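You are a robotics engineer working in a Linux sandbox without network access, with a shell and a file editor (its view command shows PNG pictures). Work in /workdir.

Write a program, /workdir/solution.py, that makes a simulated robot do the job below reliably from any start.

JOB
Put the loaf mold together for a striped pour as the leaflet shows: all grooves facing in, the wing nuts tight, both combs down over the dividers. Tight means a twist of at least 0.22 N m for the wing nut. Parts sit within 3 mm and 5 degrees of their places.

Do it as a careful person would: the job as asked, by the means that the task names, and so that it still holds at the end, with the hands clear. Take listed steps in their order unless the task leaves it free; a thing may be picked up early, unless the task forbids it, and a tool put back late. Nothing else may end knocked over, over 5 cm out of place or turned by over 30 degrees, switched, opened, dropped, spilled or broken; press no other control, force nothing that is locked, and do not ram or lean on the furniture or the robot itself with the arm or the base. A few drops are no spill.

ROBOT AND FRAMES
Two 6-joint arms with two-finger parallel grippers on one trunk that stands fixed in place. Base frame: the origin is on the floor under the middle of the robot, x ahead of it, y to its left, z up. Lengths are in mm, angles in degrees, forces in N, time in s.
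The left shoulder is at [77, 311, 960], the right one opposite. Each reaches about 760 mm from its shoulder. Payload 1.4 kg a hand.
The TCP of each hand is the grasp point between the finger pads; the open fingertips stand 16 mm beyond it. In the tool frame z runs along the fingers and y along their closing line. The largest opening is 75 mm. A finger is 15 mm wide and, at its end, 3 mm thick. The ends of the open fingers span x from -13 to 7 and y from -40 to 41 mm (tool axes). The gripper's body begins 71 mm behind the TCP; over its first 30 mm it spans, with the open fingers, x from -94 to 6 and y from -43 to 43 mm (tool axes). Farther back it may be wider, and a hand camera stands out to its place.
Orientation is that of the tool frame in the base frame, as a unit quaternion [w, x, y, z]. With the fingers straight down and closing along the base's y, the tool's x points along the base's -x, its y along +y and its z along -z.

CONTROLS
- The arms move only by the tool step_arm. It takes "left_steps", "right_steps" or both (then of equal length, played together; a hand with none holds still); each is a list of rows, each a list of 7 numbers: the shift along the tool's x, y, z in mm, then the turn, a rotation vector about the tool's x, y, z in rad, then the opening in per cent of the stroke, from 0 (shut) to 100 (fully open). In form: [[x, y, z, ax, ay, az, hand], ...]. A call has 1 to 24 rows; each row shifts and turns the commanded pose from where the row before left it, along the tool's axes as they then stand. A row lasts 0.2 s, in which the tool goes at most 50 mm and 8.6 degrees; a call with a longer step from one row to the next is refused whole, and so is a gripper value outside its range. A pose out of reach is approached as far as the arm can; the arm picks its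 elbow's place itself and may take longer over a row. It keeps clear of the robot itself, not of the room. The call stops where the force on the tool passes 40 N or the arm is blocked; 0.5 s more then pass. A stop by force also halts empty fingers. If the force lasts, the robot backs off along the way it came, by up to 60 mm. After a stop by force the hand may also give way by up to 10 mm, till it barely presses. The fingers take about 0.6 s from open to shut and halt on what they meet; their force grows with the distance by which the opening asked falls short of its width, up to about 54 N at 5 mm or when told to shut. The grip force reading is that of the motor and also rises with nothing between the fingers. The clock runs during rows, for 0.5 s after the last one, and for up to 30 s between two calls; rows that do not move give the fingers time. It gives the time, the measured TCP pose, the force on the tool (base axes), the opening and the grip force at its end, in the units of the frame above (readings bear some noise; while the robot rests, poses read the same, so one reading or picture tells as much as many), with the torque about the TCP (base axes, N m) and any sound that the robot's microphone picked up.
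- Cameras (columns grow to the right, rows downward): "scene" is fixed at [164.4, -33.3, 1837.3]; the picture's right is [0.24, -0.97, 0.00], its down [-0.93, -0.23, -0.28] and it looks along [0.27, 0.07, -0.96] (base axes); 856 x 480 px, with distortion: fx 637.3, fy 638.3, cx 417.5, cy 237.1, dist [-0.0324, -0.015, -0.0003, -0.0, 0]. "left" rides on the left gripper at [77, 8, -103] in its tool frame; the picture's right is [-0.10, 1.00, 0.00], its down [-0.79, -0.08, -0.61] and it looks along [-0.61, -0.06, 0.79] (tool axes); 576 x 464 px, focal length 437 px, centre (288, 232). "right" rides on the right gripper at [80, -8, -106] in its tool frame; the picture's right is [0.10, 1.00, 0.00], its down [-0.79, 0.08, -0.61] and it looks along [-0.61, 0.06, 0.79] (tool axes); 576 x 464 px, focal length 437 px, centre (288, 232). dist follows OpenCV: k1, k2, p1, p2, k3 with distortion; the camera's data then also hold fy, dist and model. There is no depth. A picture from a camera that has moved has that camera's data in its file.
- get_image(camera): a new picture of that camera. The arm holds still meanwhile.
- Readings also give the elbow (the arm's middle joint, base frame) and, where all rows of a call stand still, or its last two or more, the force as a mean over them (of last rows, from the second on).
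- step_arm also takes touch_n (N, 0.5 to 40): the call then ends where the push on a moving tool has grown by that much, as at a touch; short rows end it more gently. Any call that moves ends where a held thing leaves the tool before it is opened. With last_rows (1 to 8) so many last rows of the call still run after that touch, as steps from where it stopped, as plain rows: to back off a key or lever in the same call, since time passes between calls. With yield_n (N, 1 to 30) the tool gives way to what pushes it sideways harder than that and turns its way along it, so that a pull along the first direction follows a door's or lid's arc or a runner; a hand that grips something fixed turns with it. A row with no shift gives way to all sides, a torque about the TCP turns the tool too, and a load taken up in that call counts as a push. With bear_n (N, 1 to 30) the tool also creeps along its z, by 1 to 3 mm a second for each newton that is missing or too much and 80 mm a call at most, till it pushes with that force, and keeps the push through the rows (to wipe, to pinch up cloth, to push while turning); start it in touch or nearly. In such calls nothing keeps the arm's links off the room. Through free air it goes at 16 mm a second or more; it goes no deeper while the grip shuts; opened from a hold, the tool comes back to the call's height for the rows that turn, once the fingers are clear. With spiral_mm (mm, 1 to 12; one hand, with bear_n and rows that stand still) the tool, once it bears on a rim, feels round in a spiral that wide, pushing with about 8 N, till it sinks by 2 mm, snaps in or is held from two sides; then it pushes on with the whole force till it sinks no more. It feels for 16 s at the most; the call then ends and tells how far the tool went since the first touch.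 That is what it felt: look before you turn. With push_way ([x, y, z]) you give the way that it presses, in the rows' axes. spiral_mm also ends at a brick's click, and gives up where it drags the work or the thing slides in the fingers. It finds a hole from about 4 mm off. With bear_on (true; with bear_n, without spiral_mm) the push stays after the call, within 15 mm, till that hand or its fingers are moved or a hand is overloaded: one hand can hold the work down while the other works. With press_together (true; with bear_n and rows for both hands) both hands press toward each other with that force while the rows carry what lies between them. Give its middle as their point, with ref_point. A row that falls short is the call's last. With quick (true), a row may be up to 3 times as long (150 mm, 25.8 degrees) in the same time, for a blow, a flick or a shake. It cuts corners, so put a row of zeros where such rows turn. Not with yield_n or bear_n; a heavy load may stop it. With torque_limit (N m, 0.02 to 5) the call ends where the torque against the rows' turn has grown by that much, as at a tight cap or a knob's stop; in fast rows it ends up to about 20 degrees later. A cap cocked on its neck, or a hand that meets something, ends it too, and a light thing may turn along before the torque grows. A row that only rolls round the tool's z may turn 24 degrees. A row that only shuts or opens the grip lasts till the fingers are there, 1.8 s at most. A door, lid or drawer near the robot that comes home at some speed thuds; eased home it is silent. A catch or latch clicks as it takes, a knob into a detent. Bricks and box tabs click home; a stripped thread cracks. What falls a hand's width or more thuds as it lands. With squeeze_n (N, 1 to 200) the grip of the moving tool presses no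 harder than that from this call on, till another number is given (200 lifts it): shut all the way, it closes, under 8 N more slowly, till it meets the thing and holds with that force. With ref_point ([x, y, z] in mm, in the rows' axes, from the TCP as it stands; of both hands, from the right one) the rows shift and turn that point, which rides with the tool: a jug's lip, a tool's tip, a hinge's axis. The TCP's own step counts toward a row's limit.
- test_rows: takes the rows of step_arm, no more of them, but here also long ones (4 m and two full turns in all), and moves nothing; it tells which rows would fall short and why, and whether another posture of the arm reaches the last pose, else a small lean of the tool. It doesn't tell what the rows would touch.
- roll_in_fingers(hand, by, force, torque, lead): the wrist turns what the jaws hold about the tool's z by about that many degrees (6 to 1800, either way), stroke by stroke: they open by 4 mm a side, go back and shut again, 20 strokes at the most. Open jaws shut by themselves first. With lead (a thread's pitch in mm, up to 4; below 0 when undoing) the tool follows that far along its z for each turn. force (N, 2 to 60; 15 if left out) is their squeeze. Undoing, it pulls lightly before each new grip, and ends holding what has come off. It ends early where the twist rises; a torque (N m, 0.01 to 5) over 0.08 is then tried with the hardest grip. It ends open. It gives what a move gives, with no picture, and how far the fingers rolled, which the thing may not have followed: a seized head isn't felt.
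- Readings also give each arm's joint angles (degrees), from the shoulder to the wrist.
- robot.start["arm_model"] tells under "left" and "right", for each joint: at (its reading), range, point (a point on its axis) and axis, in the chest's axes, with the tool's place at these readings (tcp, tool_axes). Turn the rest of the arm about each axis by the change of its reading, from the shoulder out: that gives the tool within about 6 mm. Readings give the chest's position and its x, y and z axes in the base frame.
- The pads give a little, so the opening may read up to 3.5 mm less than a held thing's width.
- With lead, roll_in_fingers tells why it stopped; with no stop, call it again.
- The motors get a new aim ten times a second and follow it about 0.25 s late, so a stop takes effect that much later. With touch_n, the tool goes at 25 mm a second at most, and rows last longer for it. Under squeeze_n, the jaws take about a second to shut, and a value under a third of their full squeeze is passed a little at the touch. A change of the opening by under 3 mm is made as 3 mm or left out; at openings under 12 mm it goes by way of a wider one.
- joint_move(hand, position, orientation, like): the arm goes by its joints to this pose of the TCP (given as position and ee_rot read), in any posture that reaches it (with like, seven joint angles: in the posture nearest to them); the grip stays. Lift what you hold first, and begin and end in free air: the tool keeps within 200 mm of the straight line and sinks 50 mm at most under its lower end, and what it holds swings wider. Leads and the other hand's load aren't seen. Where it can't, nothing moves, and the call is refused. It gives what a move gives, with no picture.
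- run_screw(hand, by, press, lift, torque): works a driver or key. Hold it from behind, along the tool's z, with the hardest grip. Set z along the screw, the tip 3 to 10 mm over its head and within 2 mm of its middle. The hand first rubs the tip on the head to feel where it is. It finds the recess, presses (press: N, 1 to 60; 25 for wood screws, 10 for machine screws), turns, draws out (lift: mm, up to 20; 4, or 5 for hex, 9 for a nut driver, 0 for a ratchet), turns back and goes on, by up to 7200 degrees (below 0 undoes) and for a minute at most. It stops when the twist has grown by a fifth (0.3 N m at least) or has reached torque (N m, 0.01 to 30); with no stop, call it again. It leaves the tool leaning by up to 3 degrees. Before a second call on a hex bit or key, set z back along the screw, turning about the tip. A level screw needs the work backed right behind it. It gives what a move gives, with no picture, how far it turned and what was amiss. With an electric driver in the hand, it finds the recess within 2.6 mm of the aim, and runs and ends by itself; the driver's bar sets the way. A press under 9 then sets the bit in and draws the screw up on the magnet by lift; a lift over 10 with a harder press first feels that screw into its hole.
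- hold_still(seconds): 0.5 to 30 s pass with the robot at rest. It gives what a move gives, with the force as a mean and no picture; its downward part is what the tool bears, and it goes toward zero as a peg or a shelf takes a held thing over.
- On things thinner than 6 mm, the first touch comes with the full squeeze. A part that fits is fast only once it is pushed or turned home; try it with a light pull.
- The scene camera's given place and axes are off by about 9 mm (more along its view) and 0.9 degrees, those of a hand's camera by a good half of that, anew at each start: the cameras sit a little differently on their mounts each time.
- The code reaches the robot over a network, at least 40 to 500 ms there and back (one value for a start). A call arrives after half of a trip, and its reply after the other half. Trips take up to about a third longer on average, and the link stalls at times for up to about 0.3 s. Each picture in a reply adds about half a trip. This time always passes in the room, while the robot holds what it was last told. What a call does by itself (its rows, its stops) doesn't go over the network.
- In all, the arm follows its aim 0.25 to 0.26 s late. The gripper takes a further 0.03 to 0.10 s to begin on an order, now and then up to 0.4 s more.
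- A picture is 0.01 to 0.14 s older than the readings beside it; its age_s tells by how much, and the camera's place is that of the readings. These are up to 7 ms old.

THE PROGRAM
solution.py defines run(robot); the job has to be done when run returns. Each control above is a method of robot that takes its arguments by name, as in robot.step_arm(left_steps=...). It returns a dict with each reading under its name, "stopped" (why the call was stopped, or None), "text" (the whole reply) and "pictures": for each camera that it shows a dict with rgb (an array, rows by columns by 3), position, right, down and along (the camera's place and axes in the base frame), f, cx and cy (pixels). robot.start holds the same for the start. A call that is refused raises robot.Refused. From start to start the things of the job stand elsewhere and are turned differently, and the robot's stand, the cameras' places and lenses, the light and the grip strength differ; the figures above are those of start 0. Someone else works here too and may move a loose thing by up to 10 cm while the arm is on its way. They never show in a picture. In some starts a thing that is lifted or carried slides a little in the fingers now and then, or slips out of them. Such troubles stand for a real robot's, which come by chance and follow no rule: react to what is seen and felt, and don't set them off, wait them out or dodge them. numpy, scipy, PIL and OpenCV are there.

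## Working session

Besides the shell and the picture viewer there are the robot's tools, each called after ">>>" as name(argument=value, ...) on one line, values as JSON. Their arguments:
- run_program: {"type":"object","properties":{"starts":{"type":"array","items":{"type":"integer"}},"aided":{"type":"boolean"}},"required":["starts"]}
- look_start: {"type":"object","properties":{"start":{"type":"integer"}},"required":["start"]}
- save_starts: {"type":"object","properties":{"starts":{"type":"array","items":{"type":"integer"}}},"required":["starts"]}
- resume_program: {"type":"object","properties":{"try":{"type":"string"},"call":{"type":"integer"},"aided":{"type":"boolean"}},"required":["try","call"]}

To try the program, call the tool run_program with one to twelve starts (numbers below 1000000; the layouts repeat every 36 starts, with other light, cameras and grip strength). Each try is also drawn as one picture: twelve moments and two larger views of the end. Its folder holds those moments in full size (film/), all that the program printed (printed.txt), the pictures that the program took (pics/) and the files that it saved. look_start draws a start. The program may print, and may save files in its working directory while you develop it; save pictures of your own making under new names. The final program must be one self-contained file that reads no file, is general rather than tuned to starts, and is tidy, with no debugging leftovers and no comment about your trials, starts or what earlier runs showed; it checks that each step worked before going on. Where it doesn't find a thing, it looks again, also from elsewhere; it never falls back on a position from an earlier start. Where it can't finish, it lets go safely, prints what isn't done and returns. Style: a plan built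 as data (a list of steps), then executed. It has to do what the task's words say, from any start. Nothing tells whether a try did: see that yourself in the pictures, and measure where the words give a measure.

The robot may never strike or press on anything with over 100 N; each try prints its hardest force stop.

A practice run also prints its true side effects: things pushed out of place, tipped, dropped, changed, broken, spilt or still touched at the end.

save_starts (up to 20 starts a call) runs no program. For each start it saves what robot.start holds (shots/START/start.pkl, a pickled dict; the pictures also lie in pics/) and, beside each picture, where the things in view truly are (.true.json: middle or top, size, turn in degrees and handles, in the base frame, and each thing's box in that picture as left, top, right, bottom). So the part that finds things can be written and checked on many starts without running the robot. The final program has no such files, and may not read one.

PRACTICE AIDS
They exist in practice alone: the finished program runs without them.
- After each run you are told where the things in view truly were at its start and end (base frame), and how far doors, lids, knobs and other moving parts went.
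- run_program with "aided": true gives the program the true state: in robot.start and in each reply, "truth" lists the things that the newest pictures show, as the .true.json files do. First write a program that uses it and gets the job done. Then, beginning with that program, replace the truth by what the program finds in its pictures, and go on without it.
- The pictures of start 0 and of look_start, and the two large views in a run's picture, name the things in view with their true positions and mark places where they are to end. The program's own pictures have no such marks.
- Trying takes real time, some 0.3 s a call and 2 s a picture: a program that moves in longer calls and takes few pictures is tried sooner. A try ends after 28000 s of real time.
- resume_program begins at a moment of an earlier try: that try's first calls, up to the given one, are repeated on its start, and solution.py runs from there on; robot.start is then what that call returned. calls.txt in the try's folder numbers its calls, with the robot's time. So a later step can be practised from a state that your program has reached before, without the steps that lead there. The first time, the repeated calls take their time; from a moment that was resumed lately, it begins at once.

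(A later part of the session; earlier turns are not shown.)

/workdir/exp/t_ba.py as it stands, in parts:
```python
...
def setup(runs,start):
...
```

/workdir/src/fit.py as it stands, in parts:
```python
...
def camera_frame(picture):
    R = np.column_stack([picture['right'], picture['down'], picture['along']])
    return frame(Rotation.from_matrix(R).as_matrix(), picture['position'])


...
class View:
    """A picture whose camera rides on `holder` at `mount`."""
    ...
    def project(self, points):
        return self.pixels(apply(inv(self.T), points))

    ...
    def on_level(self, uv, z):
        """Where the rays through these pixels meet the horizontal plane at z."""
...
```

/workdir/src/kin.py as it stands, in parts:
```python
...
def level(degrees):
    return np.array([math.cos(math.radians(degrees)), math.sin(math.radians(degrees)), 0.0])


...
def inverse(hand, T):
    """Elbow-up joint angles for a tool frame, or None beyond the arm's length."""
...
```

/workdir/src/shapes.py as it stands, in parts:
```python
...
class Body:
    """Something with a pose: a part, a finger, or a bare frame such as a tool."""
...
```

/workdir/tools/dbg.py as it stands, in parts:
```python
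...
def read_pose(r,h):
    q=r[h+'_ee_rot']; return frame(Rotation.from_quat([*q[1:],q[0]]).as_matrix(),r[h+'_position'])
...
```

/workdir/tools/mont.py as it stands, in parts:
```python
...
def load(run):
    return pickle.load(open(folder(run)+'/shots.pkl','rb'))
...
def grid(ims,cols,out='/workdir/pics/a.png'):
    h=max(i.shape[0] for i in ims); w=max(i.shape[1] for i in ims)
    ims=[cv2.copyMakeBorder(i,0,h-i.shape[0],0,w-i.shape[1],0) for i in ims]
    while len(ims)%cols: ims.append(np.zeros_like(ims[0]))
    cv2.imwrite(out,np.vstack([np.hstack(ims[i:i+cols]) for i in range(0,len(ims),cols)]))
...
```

View /workdir/pics/a.png

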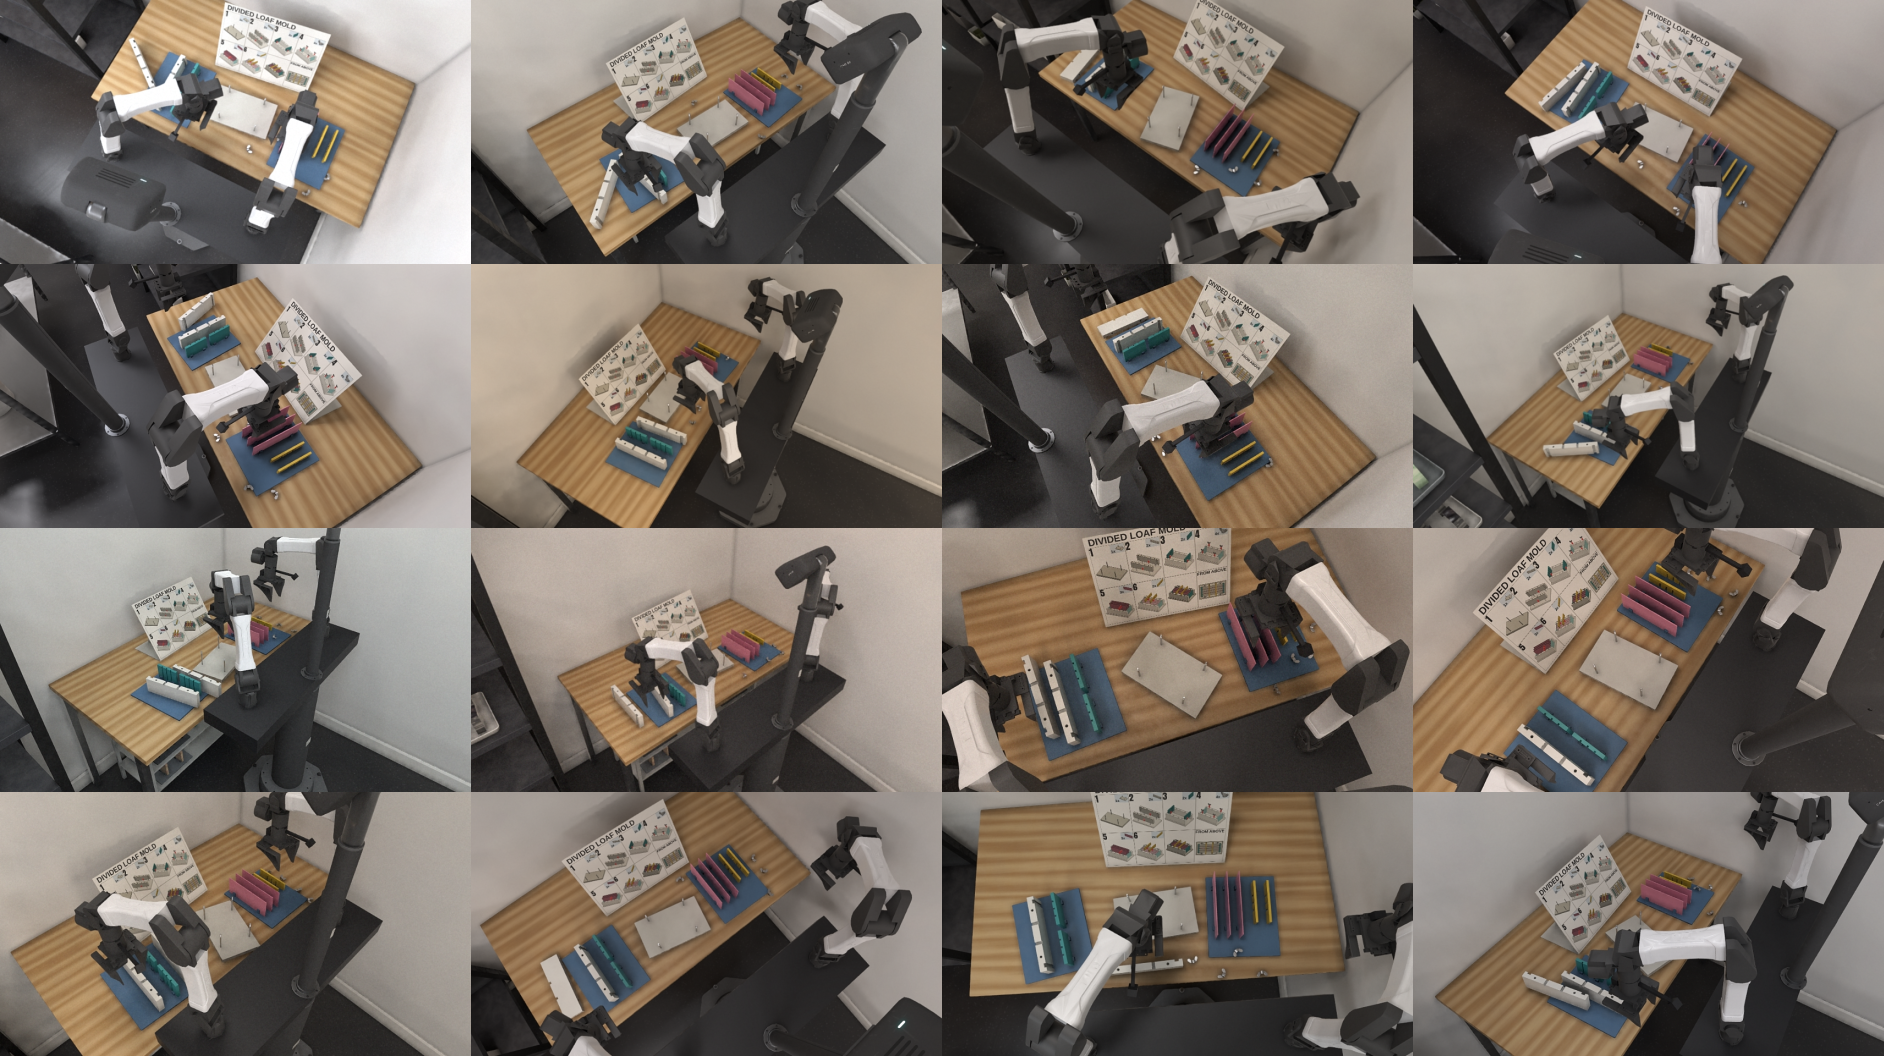

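```bash
cd /workdir; cat > exp/t_trunk.py <<'E'
for f in ('src/kin','src/shapes','src/fit','src/gripper','tools/dbg'): exec(open(f'/workdir/{f}.py').read())
ims=[]
for s in range(36):
    st=pickle.load(open(f'shots/{s}/start.pkl','rb'))
    print(s,st['chest position'],np.round(st['left_position']),np.round(read_pose(st,'left')[:3,2],1),np.round(st['right_position']),np.round(read_pose(st,'right')[:3,2],1),st['left_finger_gap'],np.abs(inverse('left',read_pose(st,'left'))-np.delete(st['left_joint angles'],2)).max().round(1),np.abs(inverse('right',read_pose(st,'right'))-np.delete(st['right_joint angles'],2)).max().round(1))
    if s in (16,35,10,5):
        p=st['pictures']['scene']; v=View(p,Body('c',camera_frame(p)),np.eye(4),np.zeros(2))
        im=np.ascontiguousarray(np.clip((v.rgb[:,:,::-1]/255.)**.6*255,0,255).astype(np.uint8))
        for z,c in ((893,(0,0,255)),):
            P=np.array([[110,-380,z],[110,380,z],[-110,380,z],[-110,-380,z]]); cv2.polylines(im,[v.project(P).astype(np.int32)],True,c,1)
        cv2.polylines(im,[v.project(np.array([[0,0,890],[0,0,1500]])).astype(np.int32)],False,(0,255,0),1)
        ims.append(im)
grid(ims,2)
E
python3 exp/t_trunk.py
```

```text
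0 [0.0, 0.1, 960.1] [ 262.  460. 1001.] [ 0.  0. -1.] [ 262. -464.  963.] [-0. -0. -1.] 74.9 0.0 0.1
1 [0.1, 0.0, 960.0] [268.  50. 998.] [-0. -0. -1.] [ 329. -266. 1016.] [ 0.  0. -1.] 75.1 0.1 0.1
2 [0.2, 0.0, 960.1] [ 249.  472. 1014.] [-0.  0. -1.] [ 318. -100.  963.] [-0.  0. -1.] 75.0 0.1 0.1
3 [-0.1, -0.1, 959.9] [302. 395. 960.] [-0.  0. -1.] [ 321. -329. 1030.] [ 0.  0. -1.] 74.9 0.1 0.1
4 [-0.0, -0.3, 960.1] [311. 120. 998.] [-0. -0. -1.] [ 246. -482.  992.] [-0. -0. -1.] 75.0 0.1 0.1
5 [-0.1, 0.1, 960.1] [ 292.  161. 1029.] [-0. -0. -1.] [ 307. -133. 1010.] [ 0. -0. -1.] 75.1 0.2 0.1
6 [-0.0, -0.0, 960.1] [304. 136. 964.] [-0. -0. -1.] [ 316. -108.  964.] [ 0. -0. -1.] 75.1 0.1 0.0
7 [0.0, -0.1, 959.8] [298. 400. 961.] [-0.  0. -1.] [ 341. -250.  963.] [-0. -0. -1.] 75.0 0.1 0.1
8 [-0.1, 0.1, 959.9] [292. 415. 961.] [-0.  0. -1.] [ 222. -502.  996.] [-0. -0. -1.] 75.0 0.1 0.1
9 [-0.1, 0.0, 960.1] [312. 122. 963.] [ 0.  0. -1.] [ 340. -200.  963.] [-0.  0. -1.] 75.0 0.0 0.1
10 [-0.1, -0.1, 959.9] [315. 112. 963.] [ 0.  0. -1.] [ 256. -474.  963.] [-0. -0. -1.] 75.0 0.1 0.1
11 [0.1, -0.1, 959.9] [288. 172. 998.] [ 0.  0. -1.] [ 268. -460.  962.] [-0. -0. -1.] 75.0 0.1 0.1
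12 [-0.0, -0.2, 960.1] [288. 424. 962.] [ 0.  0. -1.] [ 320. -232.  998.] [ 0.  0. -1.] 74.9 0.0 0.1
13 [0.1, -0.0, 960.1] [296. 407. 994.] [-0.  0. -1.] [ 357. -302.  964.] [ 0.  0. -1.] 74.9 0.1 0.1
14 [-0.1, 0.1, 960.0] [296. 410. 963.] [ 0.  0. -1.] [ 218. -511.  964.] [-0. -0. -1.] 75.0 0.1 0.1
15 [0.1, -0.1, 959.9] [278. 435. 961.] [-0.  0. -1.] [ 241. -487.  982.] [ 0. -0. -1.] 75.1 0.2 0.1
16 [-0.1, 0.1, 960.0] [322.  91. 964.] [ 0.  0. -1.] [ 304. -250. 1012.] [-0.  0. -1.] 75.0 0.1 0.1
17 [-0.0, 0.0, 960.0] [265.  64. 964.] [-0. -0. -1.] [ 316. -236.  964.] [-0.  0. -1.] 75.0 0.1 0.1
18 [0.1, 0.2, 960.1] [308. 380. 963.] [-0.  0. -1.] [ 189. -526. 1013.] [-0. -0. -1.] 75.1 0.1 0.1
19 [-0.0, 0.1, 960.0] [311. 122. 985.] [-0.  0. -1.] [ 345. -185.  964.] [-0. -0. -1.] 75.0 0.1 0.1
20 [0.1, 0.1, 959.9] [306. 382. 963.] [-0.  0. -1.] [ 308. -247. 1023.] [ 0.  0. -1.] 75.0 0.1 0.1
21 [0.0, -0.2, 960.1] [304. 136. 964.] [-0. -0. -1.] [ 350. -181.  964.] [-0.  0. -1.] 75.0 0.1 0.1
22 [-0.1, -0.1, 960.0] [268.  54. 965.] [ 0. -0. -1.] [ 210. -514.  964.] [-0. -0. -1.] 75.0 0.1 0.1
23 [0.1, 0.1, 959.8] [271. 449. 962.] [-0.  0. -1.] [ 292. -161.  995.] [-0.  0. -1.] 74.9 0.1 0.1
24 [-0.0, 0.1, 960.0] [ 325.  264. 1023.] [ 0. -0. -1.] [ 288. -419.  962.] [-0. -0. -1.] 74.9 0.1 0.1
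25 [-0.1, 0.0, 959.9] [309. 374. 963.] [-0.  0. -1.] [ 281. -276. 1007.] [-0.  0. -1.] 75.0 0.1 0.0
26 [-0.1, -0.1, 960.0] [296. 406. 963.] [-0.  0. -1.] [ 293. -264.  964.] [ 0.  0. -1.] 75.1 0.2 0.1
27 [0.1, -0.0, 960.0] [ 285.  428. 1010.] [ 0.  0. -1.] [ 234. -492.  985.] [-0. -0. -1.] 74.9 0.1 0.1
28 [0.0, -0.0, 960.0] [295. 408. 964.] [-0.  0. -1.] [ 216. -510.  965.] [-0. -0. -1.] 75.0 0.1 0.1
29 [-0.0, 0.1, 960.0] [304. 387. 963.] [-0.  0. -1.] [ 284. -275. 1007.] [ 0.  0. -1.] 74.9 0.1 0.1
30 [0.1, 0.0, 959.8] [292. 415. 964.] [ 0.  0. -1.] [ 350. -289.  965.] [ 0.  0. -1.] 74.9 0.1 0.1
31 [-0.1, 0.1, 959.9] [ 272.  448. 1002.] [ 0.  0. -1.] [ 336. -207.  964.] [ 0.  0. -1.] 74.9 0.1 0.0
32 [0.1, 0.0, 959.8] [296. 402. 963.] [-0.  0. -1.] [ 213. -514.  965.] [-0. -0. -1.] 75.0 0.1 0.1
33 [-0.0, -0.1, 960.0] [288. 425. 962.] [ 0.  0. -1.] [ 232. -498.  964.] [-0. -0. -1.] 74.9 0.1 0.0
34 [-0.2, 0.2, 959.9] [306. 126. 964.] [-0.  0. -1.] [ 261. -464.  995.] [ 0. -0. -1.] 75.0 0.1 0.0
35 [-0.1, 0.0, 959.9] [275. 441. 995.] [-0.  0. -1.] [ 247. -482. 1018.] [ 0. -0. -1.] 74.9 0.1 0.1
```

View /workdir/pics/a.png

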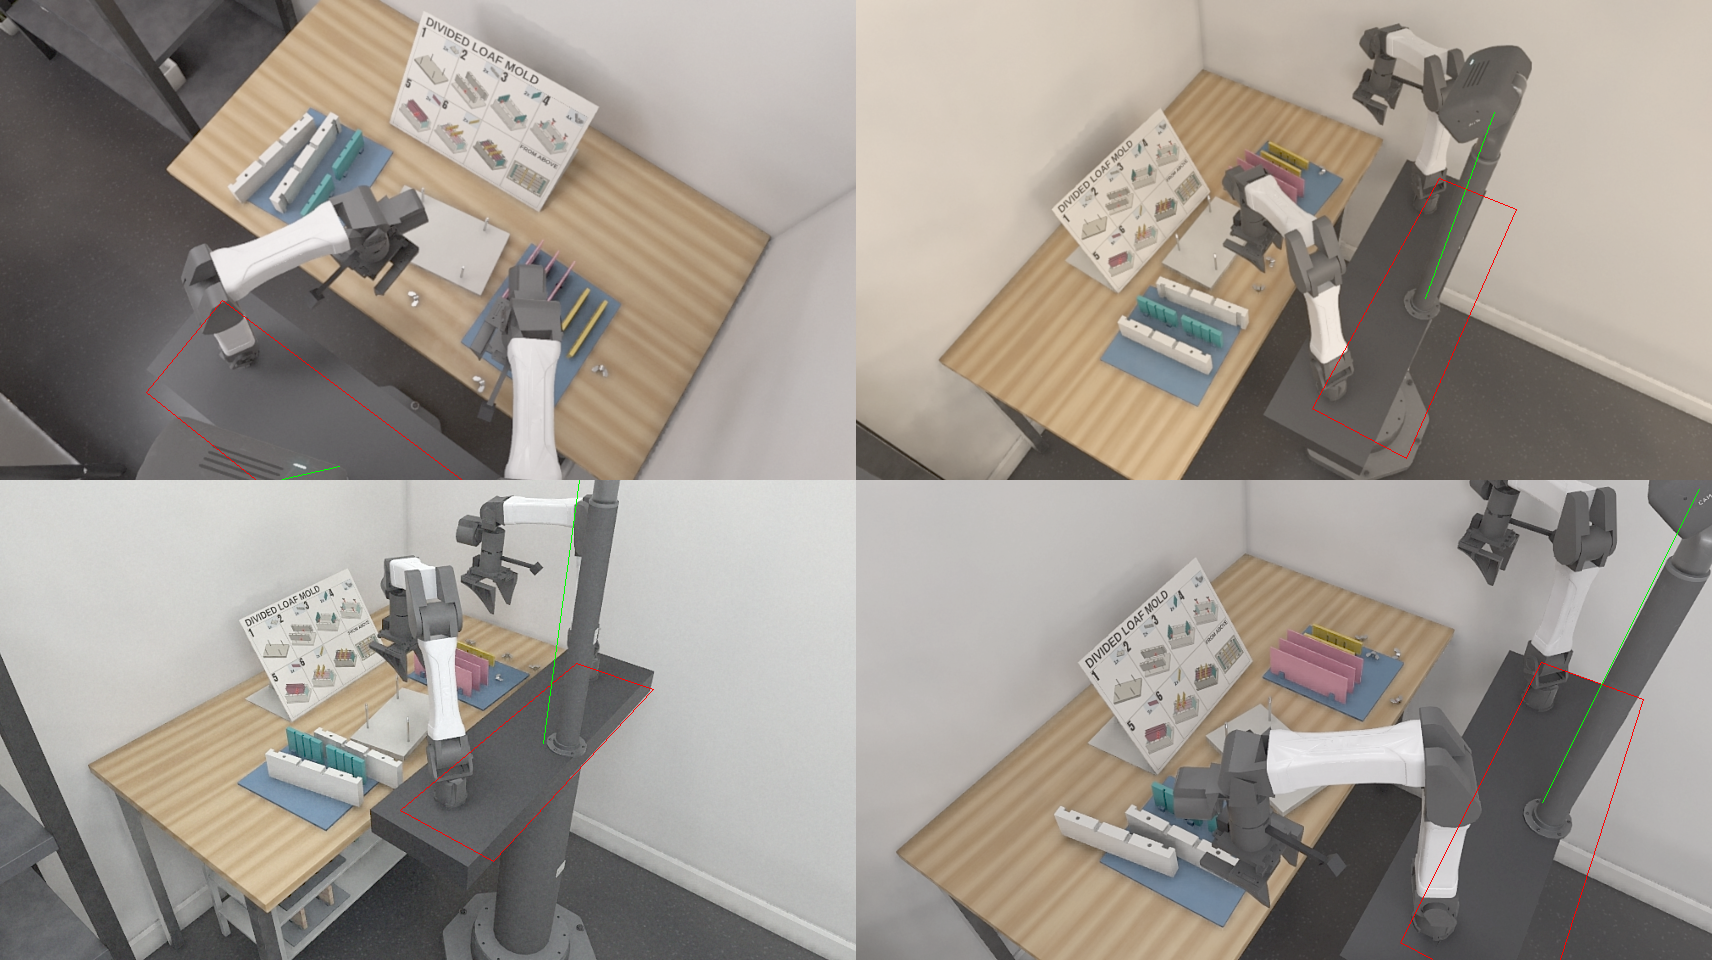

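```bash
cd /workdir; cat > exp/t_trunk.py <<'E'
for f in ('src/kin','src/shapes','src/fit','src/gripper','tools/dbg'): exec(open(f'/workdir/{f}.py').read())
ims=[]
for s in (1,3,5,9,10,12,16,17,18,20,22,24,25,27,28,29,30,32,34,35,6,8,11,14):
    st=pickle.load(open(f'shots/{s}/start.pkl','rb'))
    p=st['pictures']['scene']; v=View(p,Body('c',camera_frame(p)),np.eye(4),np.zeros(2))
    im=np.ascontiguousarray(np.clip((v.rgb[:,:,::-1]/255.)**.55*255,0,255).astype(np.uint8))
    xs,ys=np.meshgrid(np.arange(300,-150,-2.5),np.arange(550,-550,-2.5),indexing='ij')
    uv=v.project(np.stack([xs,ys,xs*0+893],-1)).astype(np.float32); o=cv2.remap(im,uv,None,cv2.INTER_LINEAR)
    for x in (200,150,100): o[int((300-x)/2.5),::6]=(0,0,255)
    for y in (-450,450): o[::6,int((550-y)/2.5)]=(0,0,255)
    cv2.putText(o,str(s),(3,14),0,.5,(0,255,255)); ims.append(o)
grid(ims,4)
E
python3 exp/t_trunk.py
```

```text
(no output)
```

View /workdir/pics/a.png

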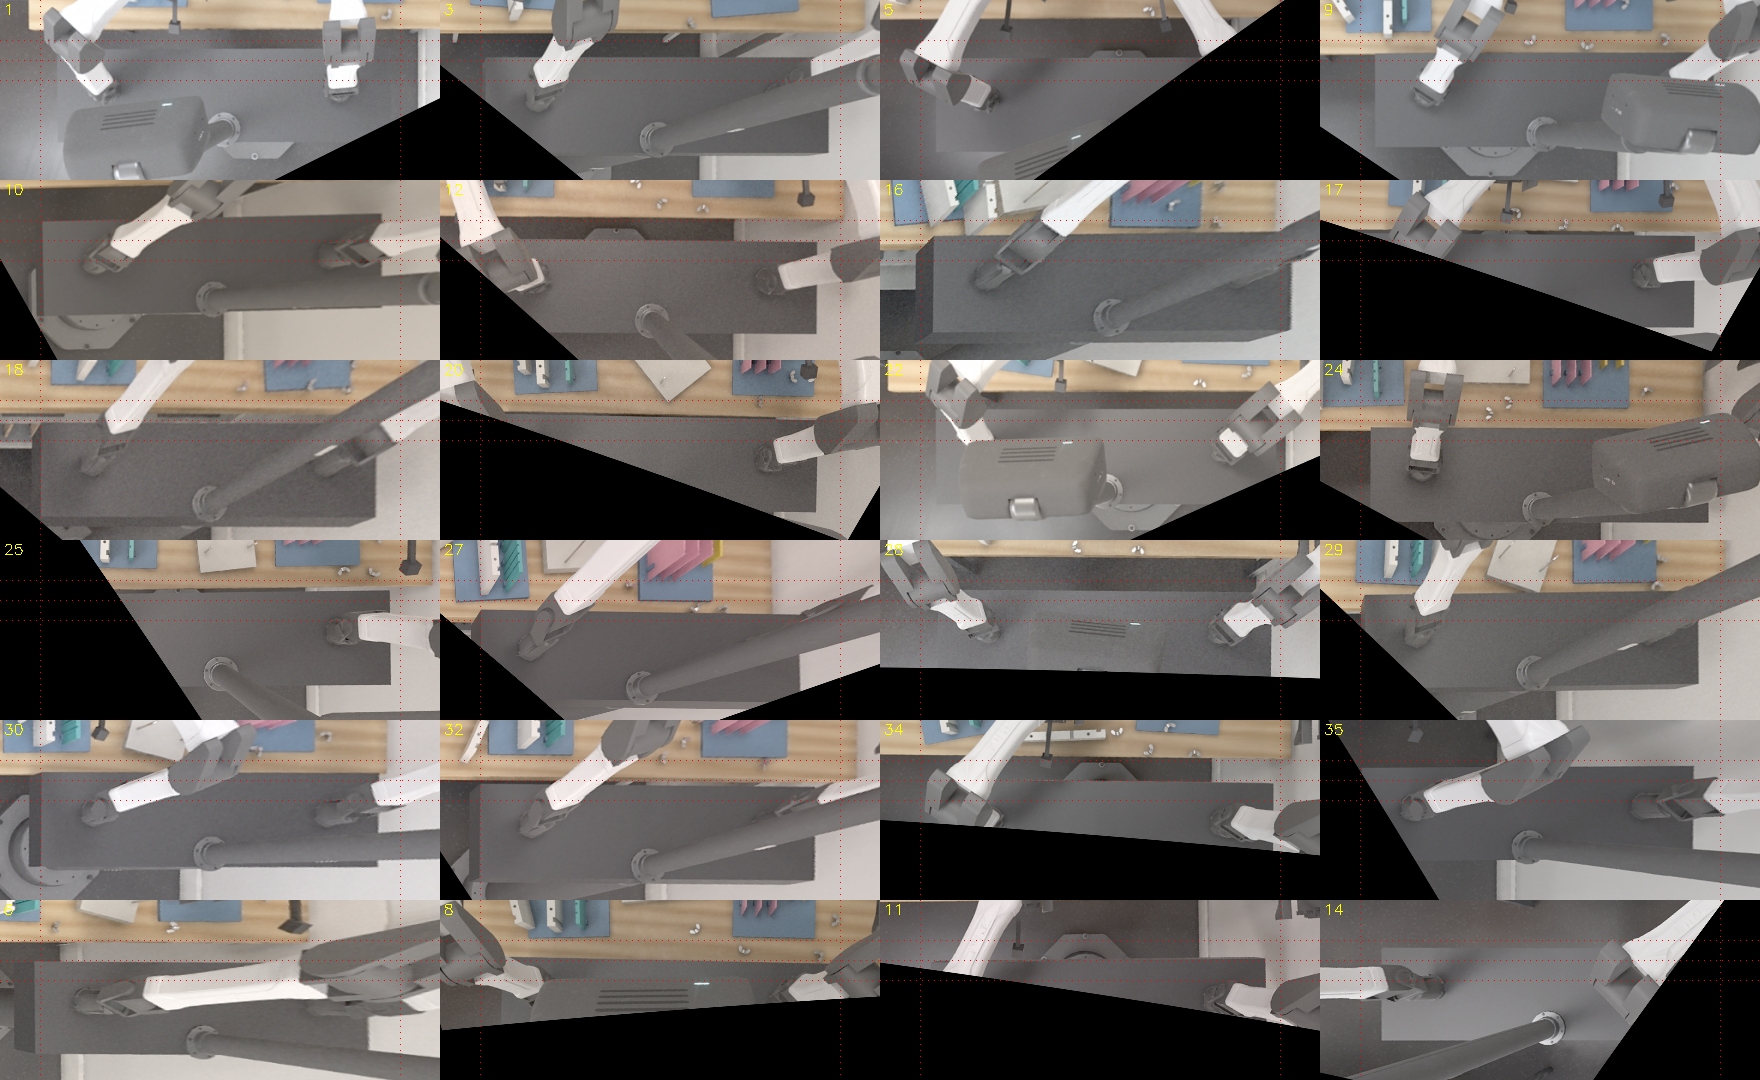

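```bash
cd /workdir
cat > exp/t_nut0.py <<'E'
for f in ('src/kin','src/shapes','src/fit','src/gripper','tools/dbg'): exec(open(f'/workdir/{f}.py').read())
S=load('4'); ims=[]
for i,(u,v) in ((16,(310,122)),(17,(310,140)),(18,(303,122))):
    ims.append(cv2.resize(S[i]['rgb'][v-60:v+60,u-60:u+60,::-1],None,fx=5,fy=5,interpolation=cv2.INTER_CUBIC))
ims.append(cv2.resize(S[19]['rgb'][:,:,::-1],None,fx=1,fy=1))
ims.append(cv2.resize(S[20]['rgb'][:,:,::-1],None,fx=1,fy=1))
ims.append(cv2.resize(S[21]['rgb'][:,:,::-1],None,fx=1,fy=1))
grid(ims,3)
for i in (16,17,18,19): print(S[i]['position'],S[i]['along'])
E
python3 exp/t_nut0.py
```

```text
[ 269.  -196.6  909.2] [ 0.52  0.19 -0.83]
[ 290.4 -269.   888. ] [ 0.26  0.7  -0.67]
[ 252.6 -289.7  880.6] [ 0.58 -0.48 -0.66]
[ 191.9 -348.7  858.4] [ 0.9  -0.   -0.45]
```

View /workdir/pics/a.png

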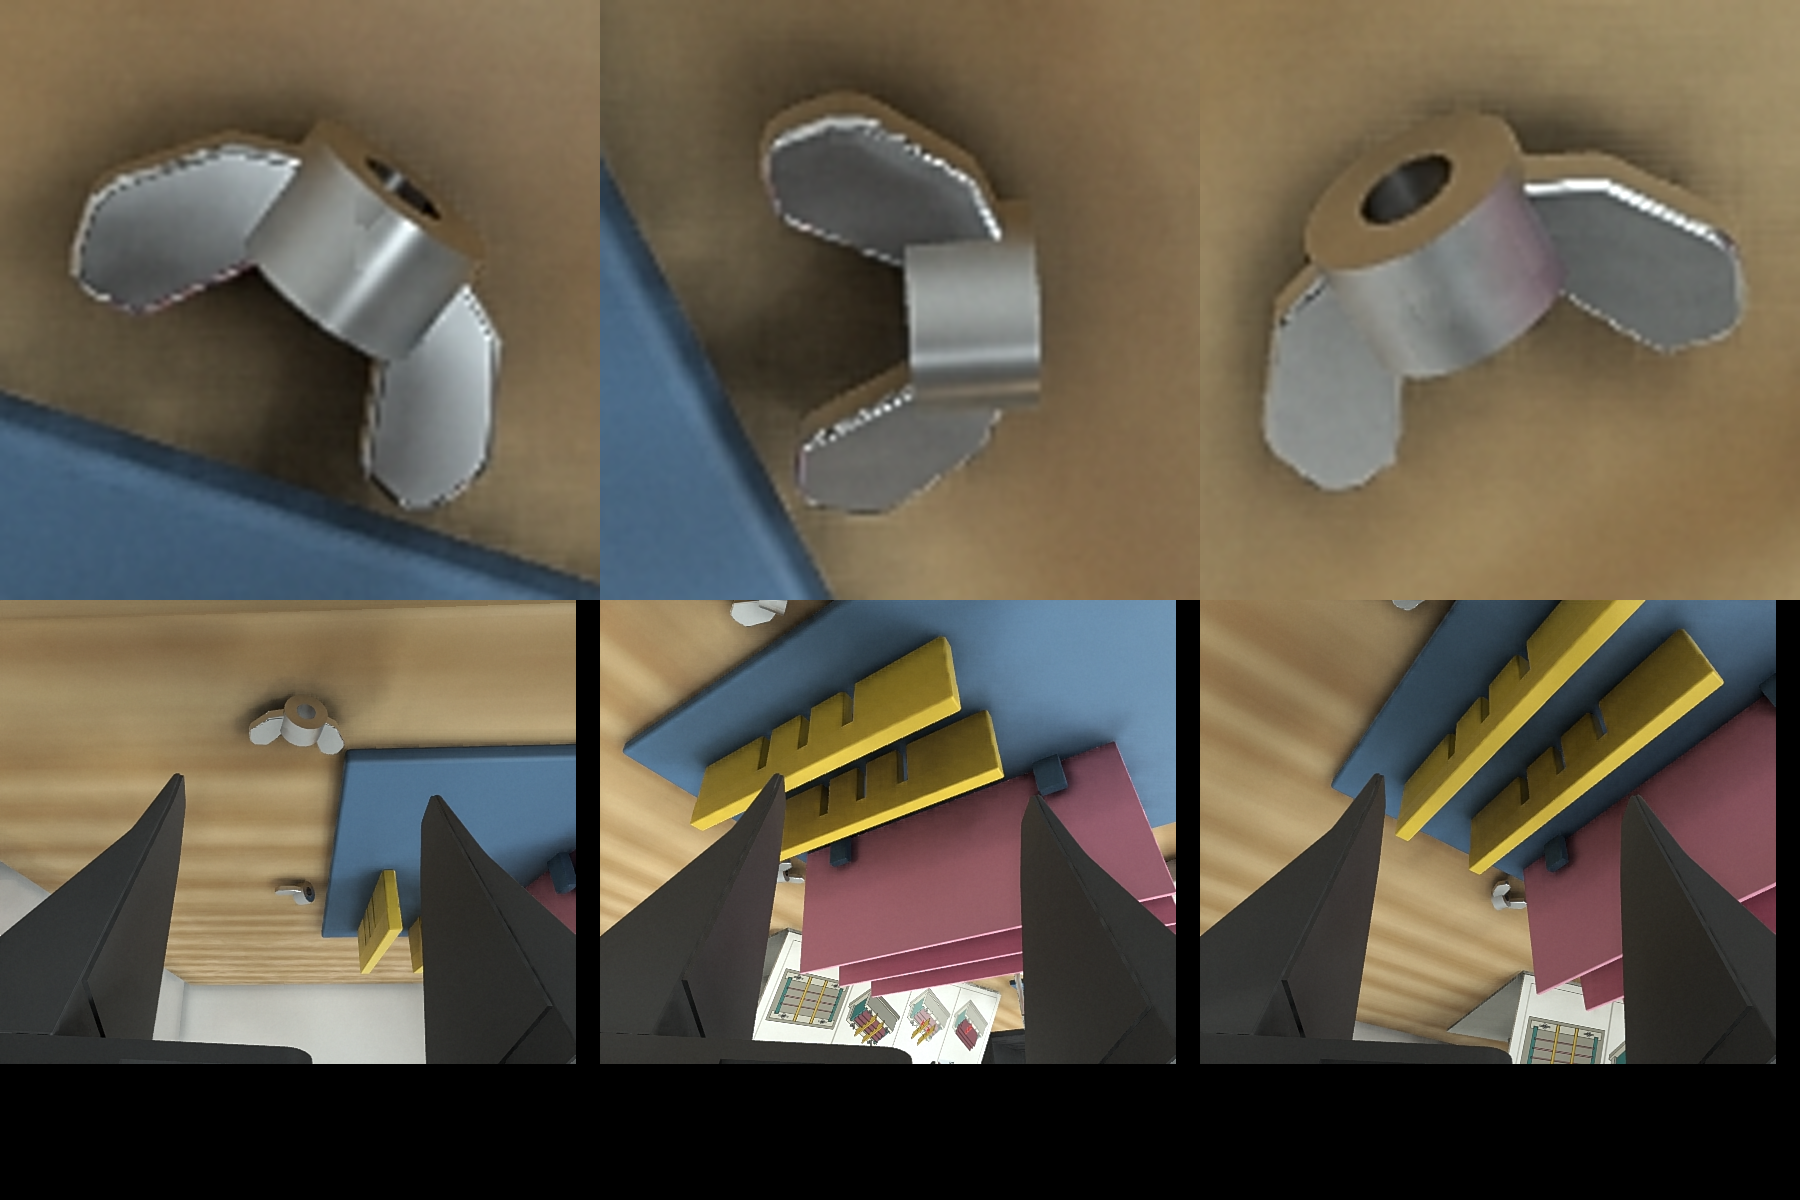

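```bash
cd /workdir; cat > exp/t_nut0.py <<'E'
__name__='x'; exec(open('/workdir/exp/t_ba.py').read())
bodies,views=setup(['5_0','4'],0); ims=[]
S=load('4'); V=views[-8:]
for v,c in zip(V[:3],((324,-178),(324,-178),(321,-348))):
    fit([v],bodies,bodies,[Tie(v.holder,None,v.read,5,2.5)],50)
    c=v.on_level([[310,122]],748.8)[0] if v is not V[1] else v.on_level([[310,140]],748.8)[0]
    g=(np.arange(600)-300)/12
    yaw=73 if v is not V[2] else 76
    xs,ys=np.meshgrid(g,-g); P=c+xs[...,None]*level(yaw)+ys[...,None]*level(yaw+90)
    o=cv2.remap(np.ascontiguousarray(v.rgb[:,:,::-1]),v.project(P).astype(np.float32),None,cv2.INTER_CUBIC)
    o[::60,::4]=(0,0,255); o[::4,::60]=(0,0,255); ims.append(o); print(c)
grid(ims,3)
E
python3 exp/t_nut0.py
```

```text
left [  88.14    6.24 -117.  ] 0.8750361204147339 [-0.01 -0.02]
right [ 74.98 -13.7  -98.71] 0.9212682843208313 [-0.03 -0.03]
[ 324.86 -178.11  748.8 ]
[ 323.56 -177.38  748.8 ]
[ 323.36 -347.29  748.8 ]
```

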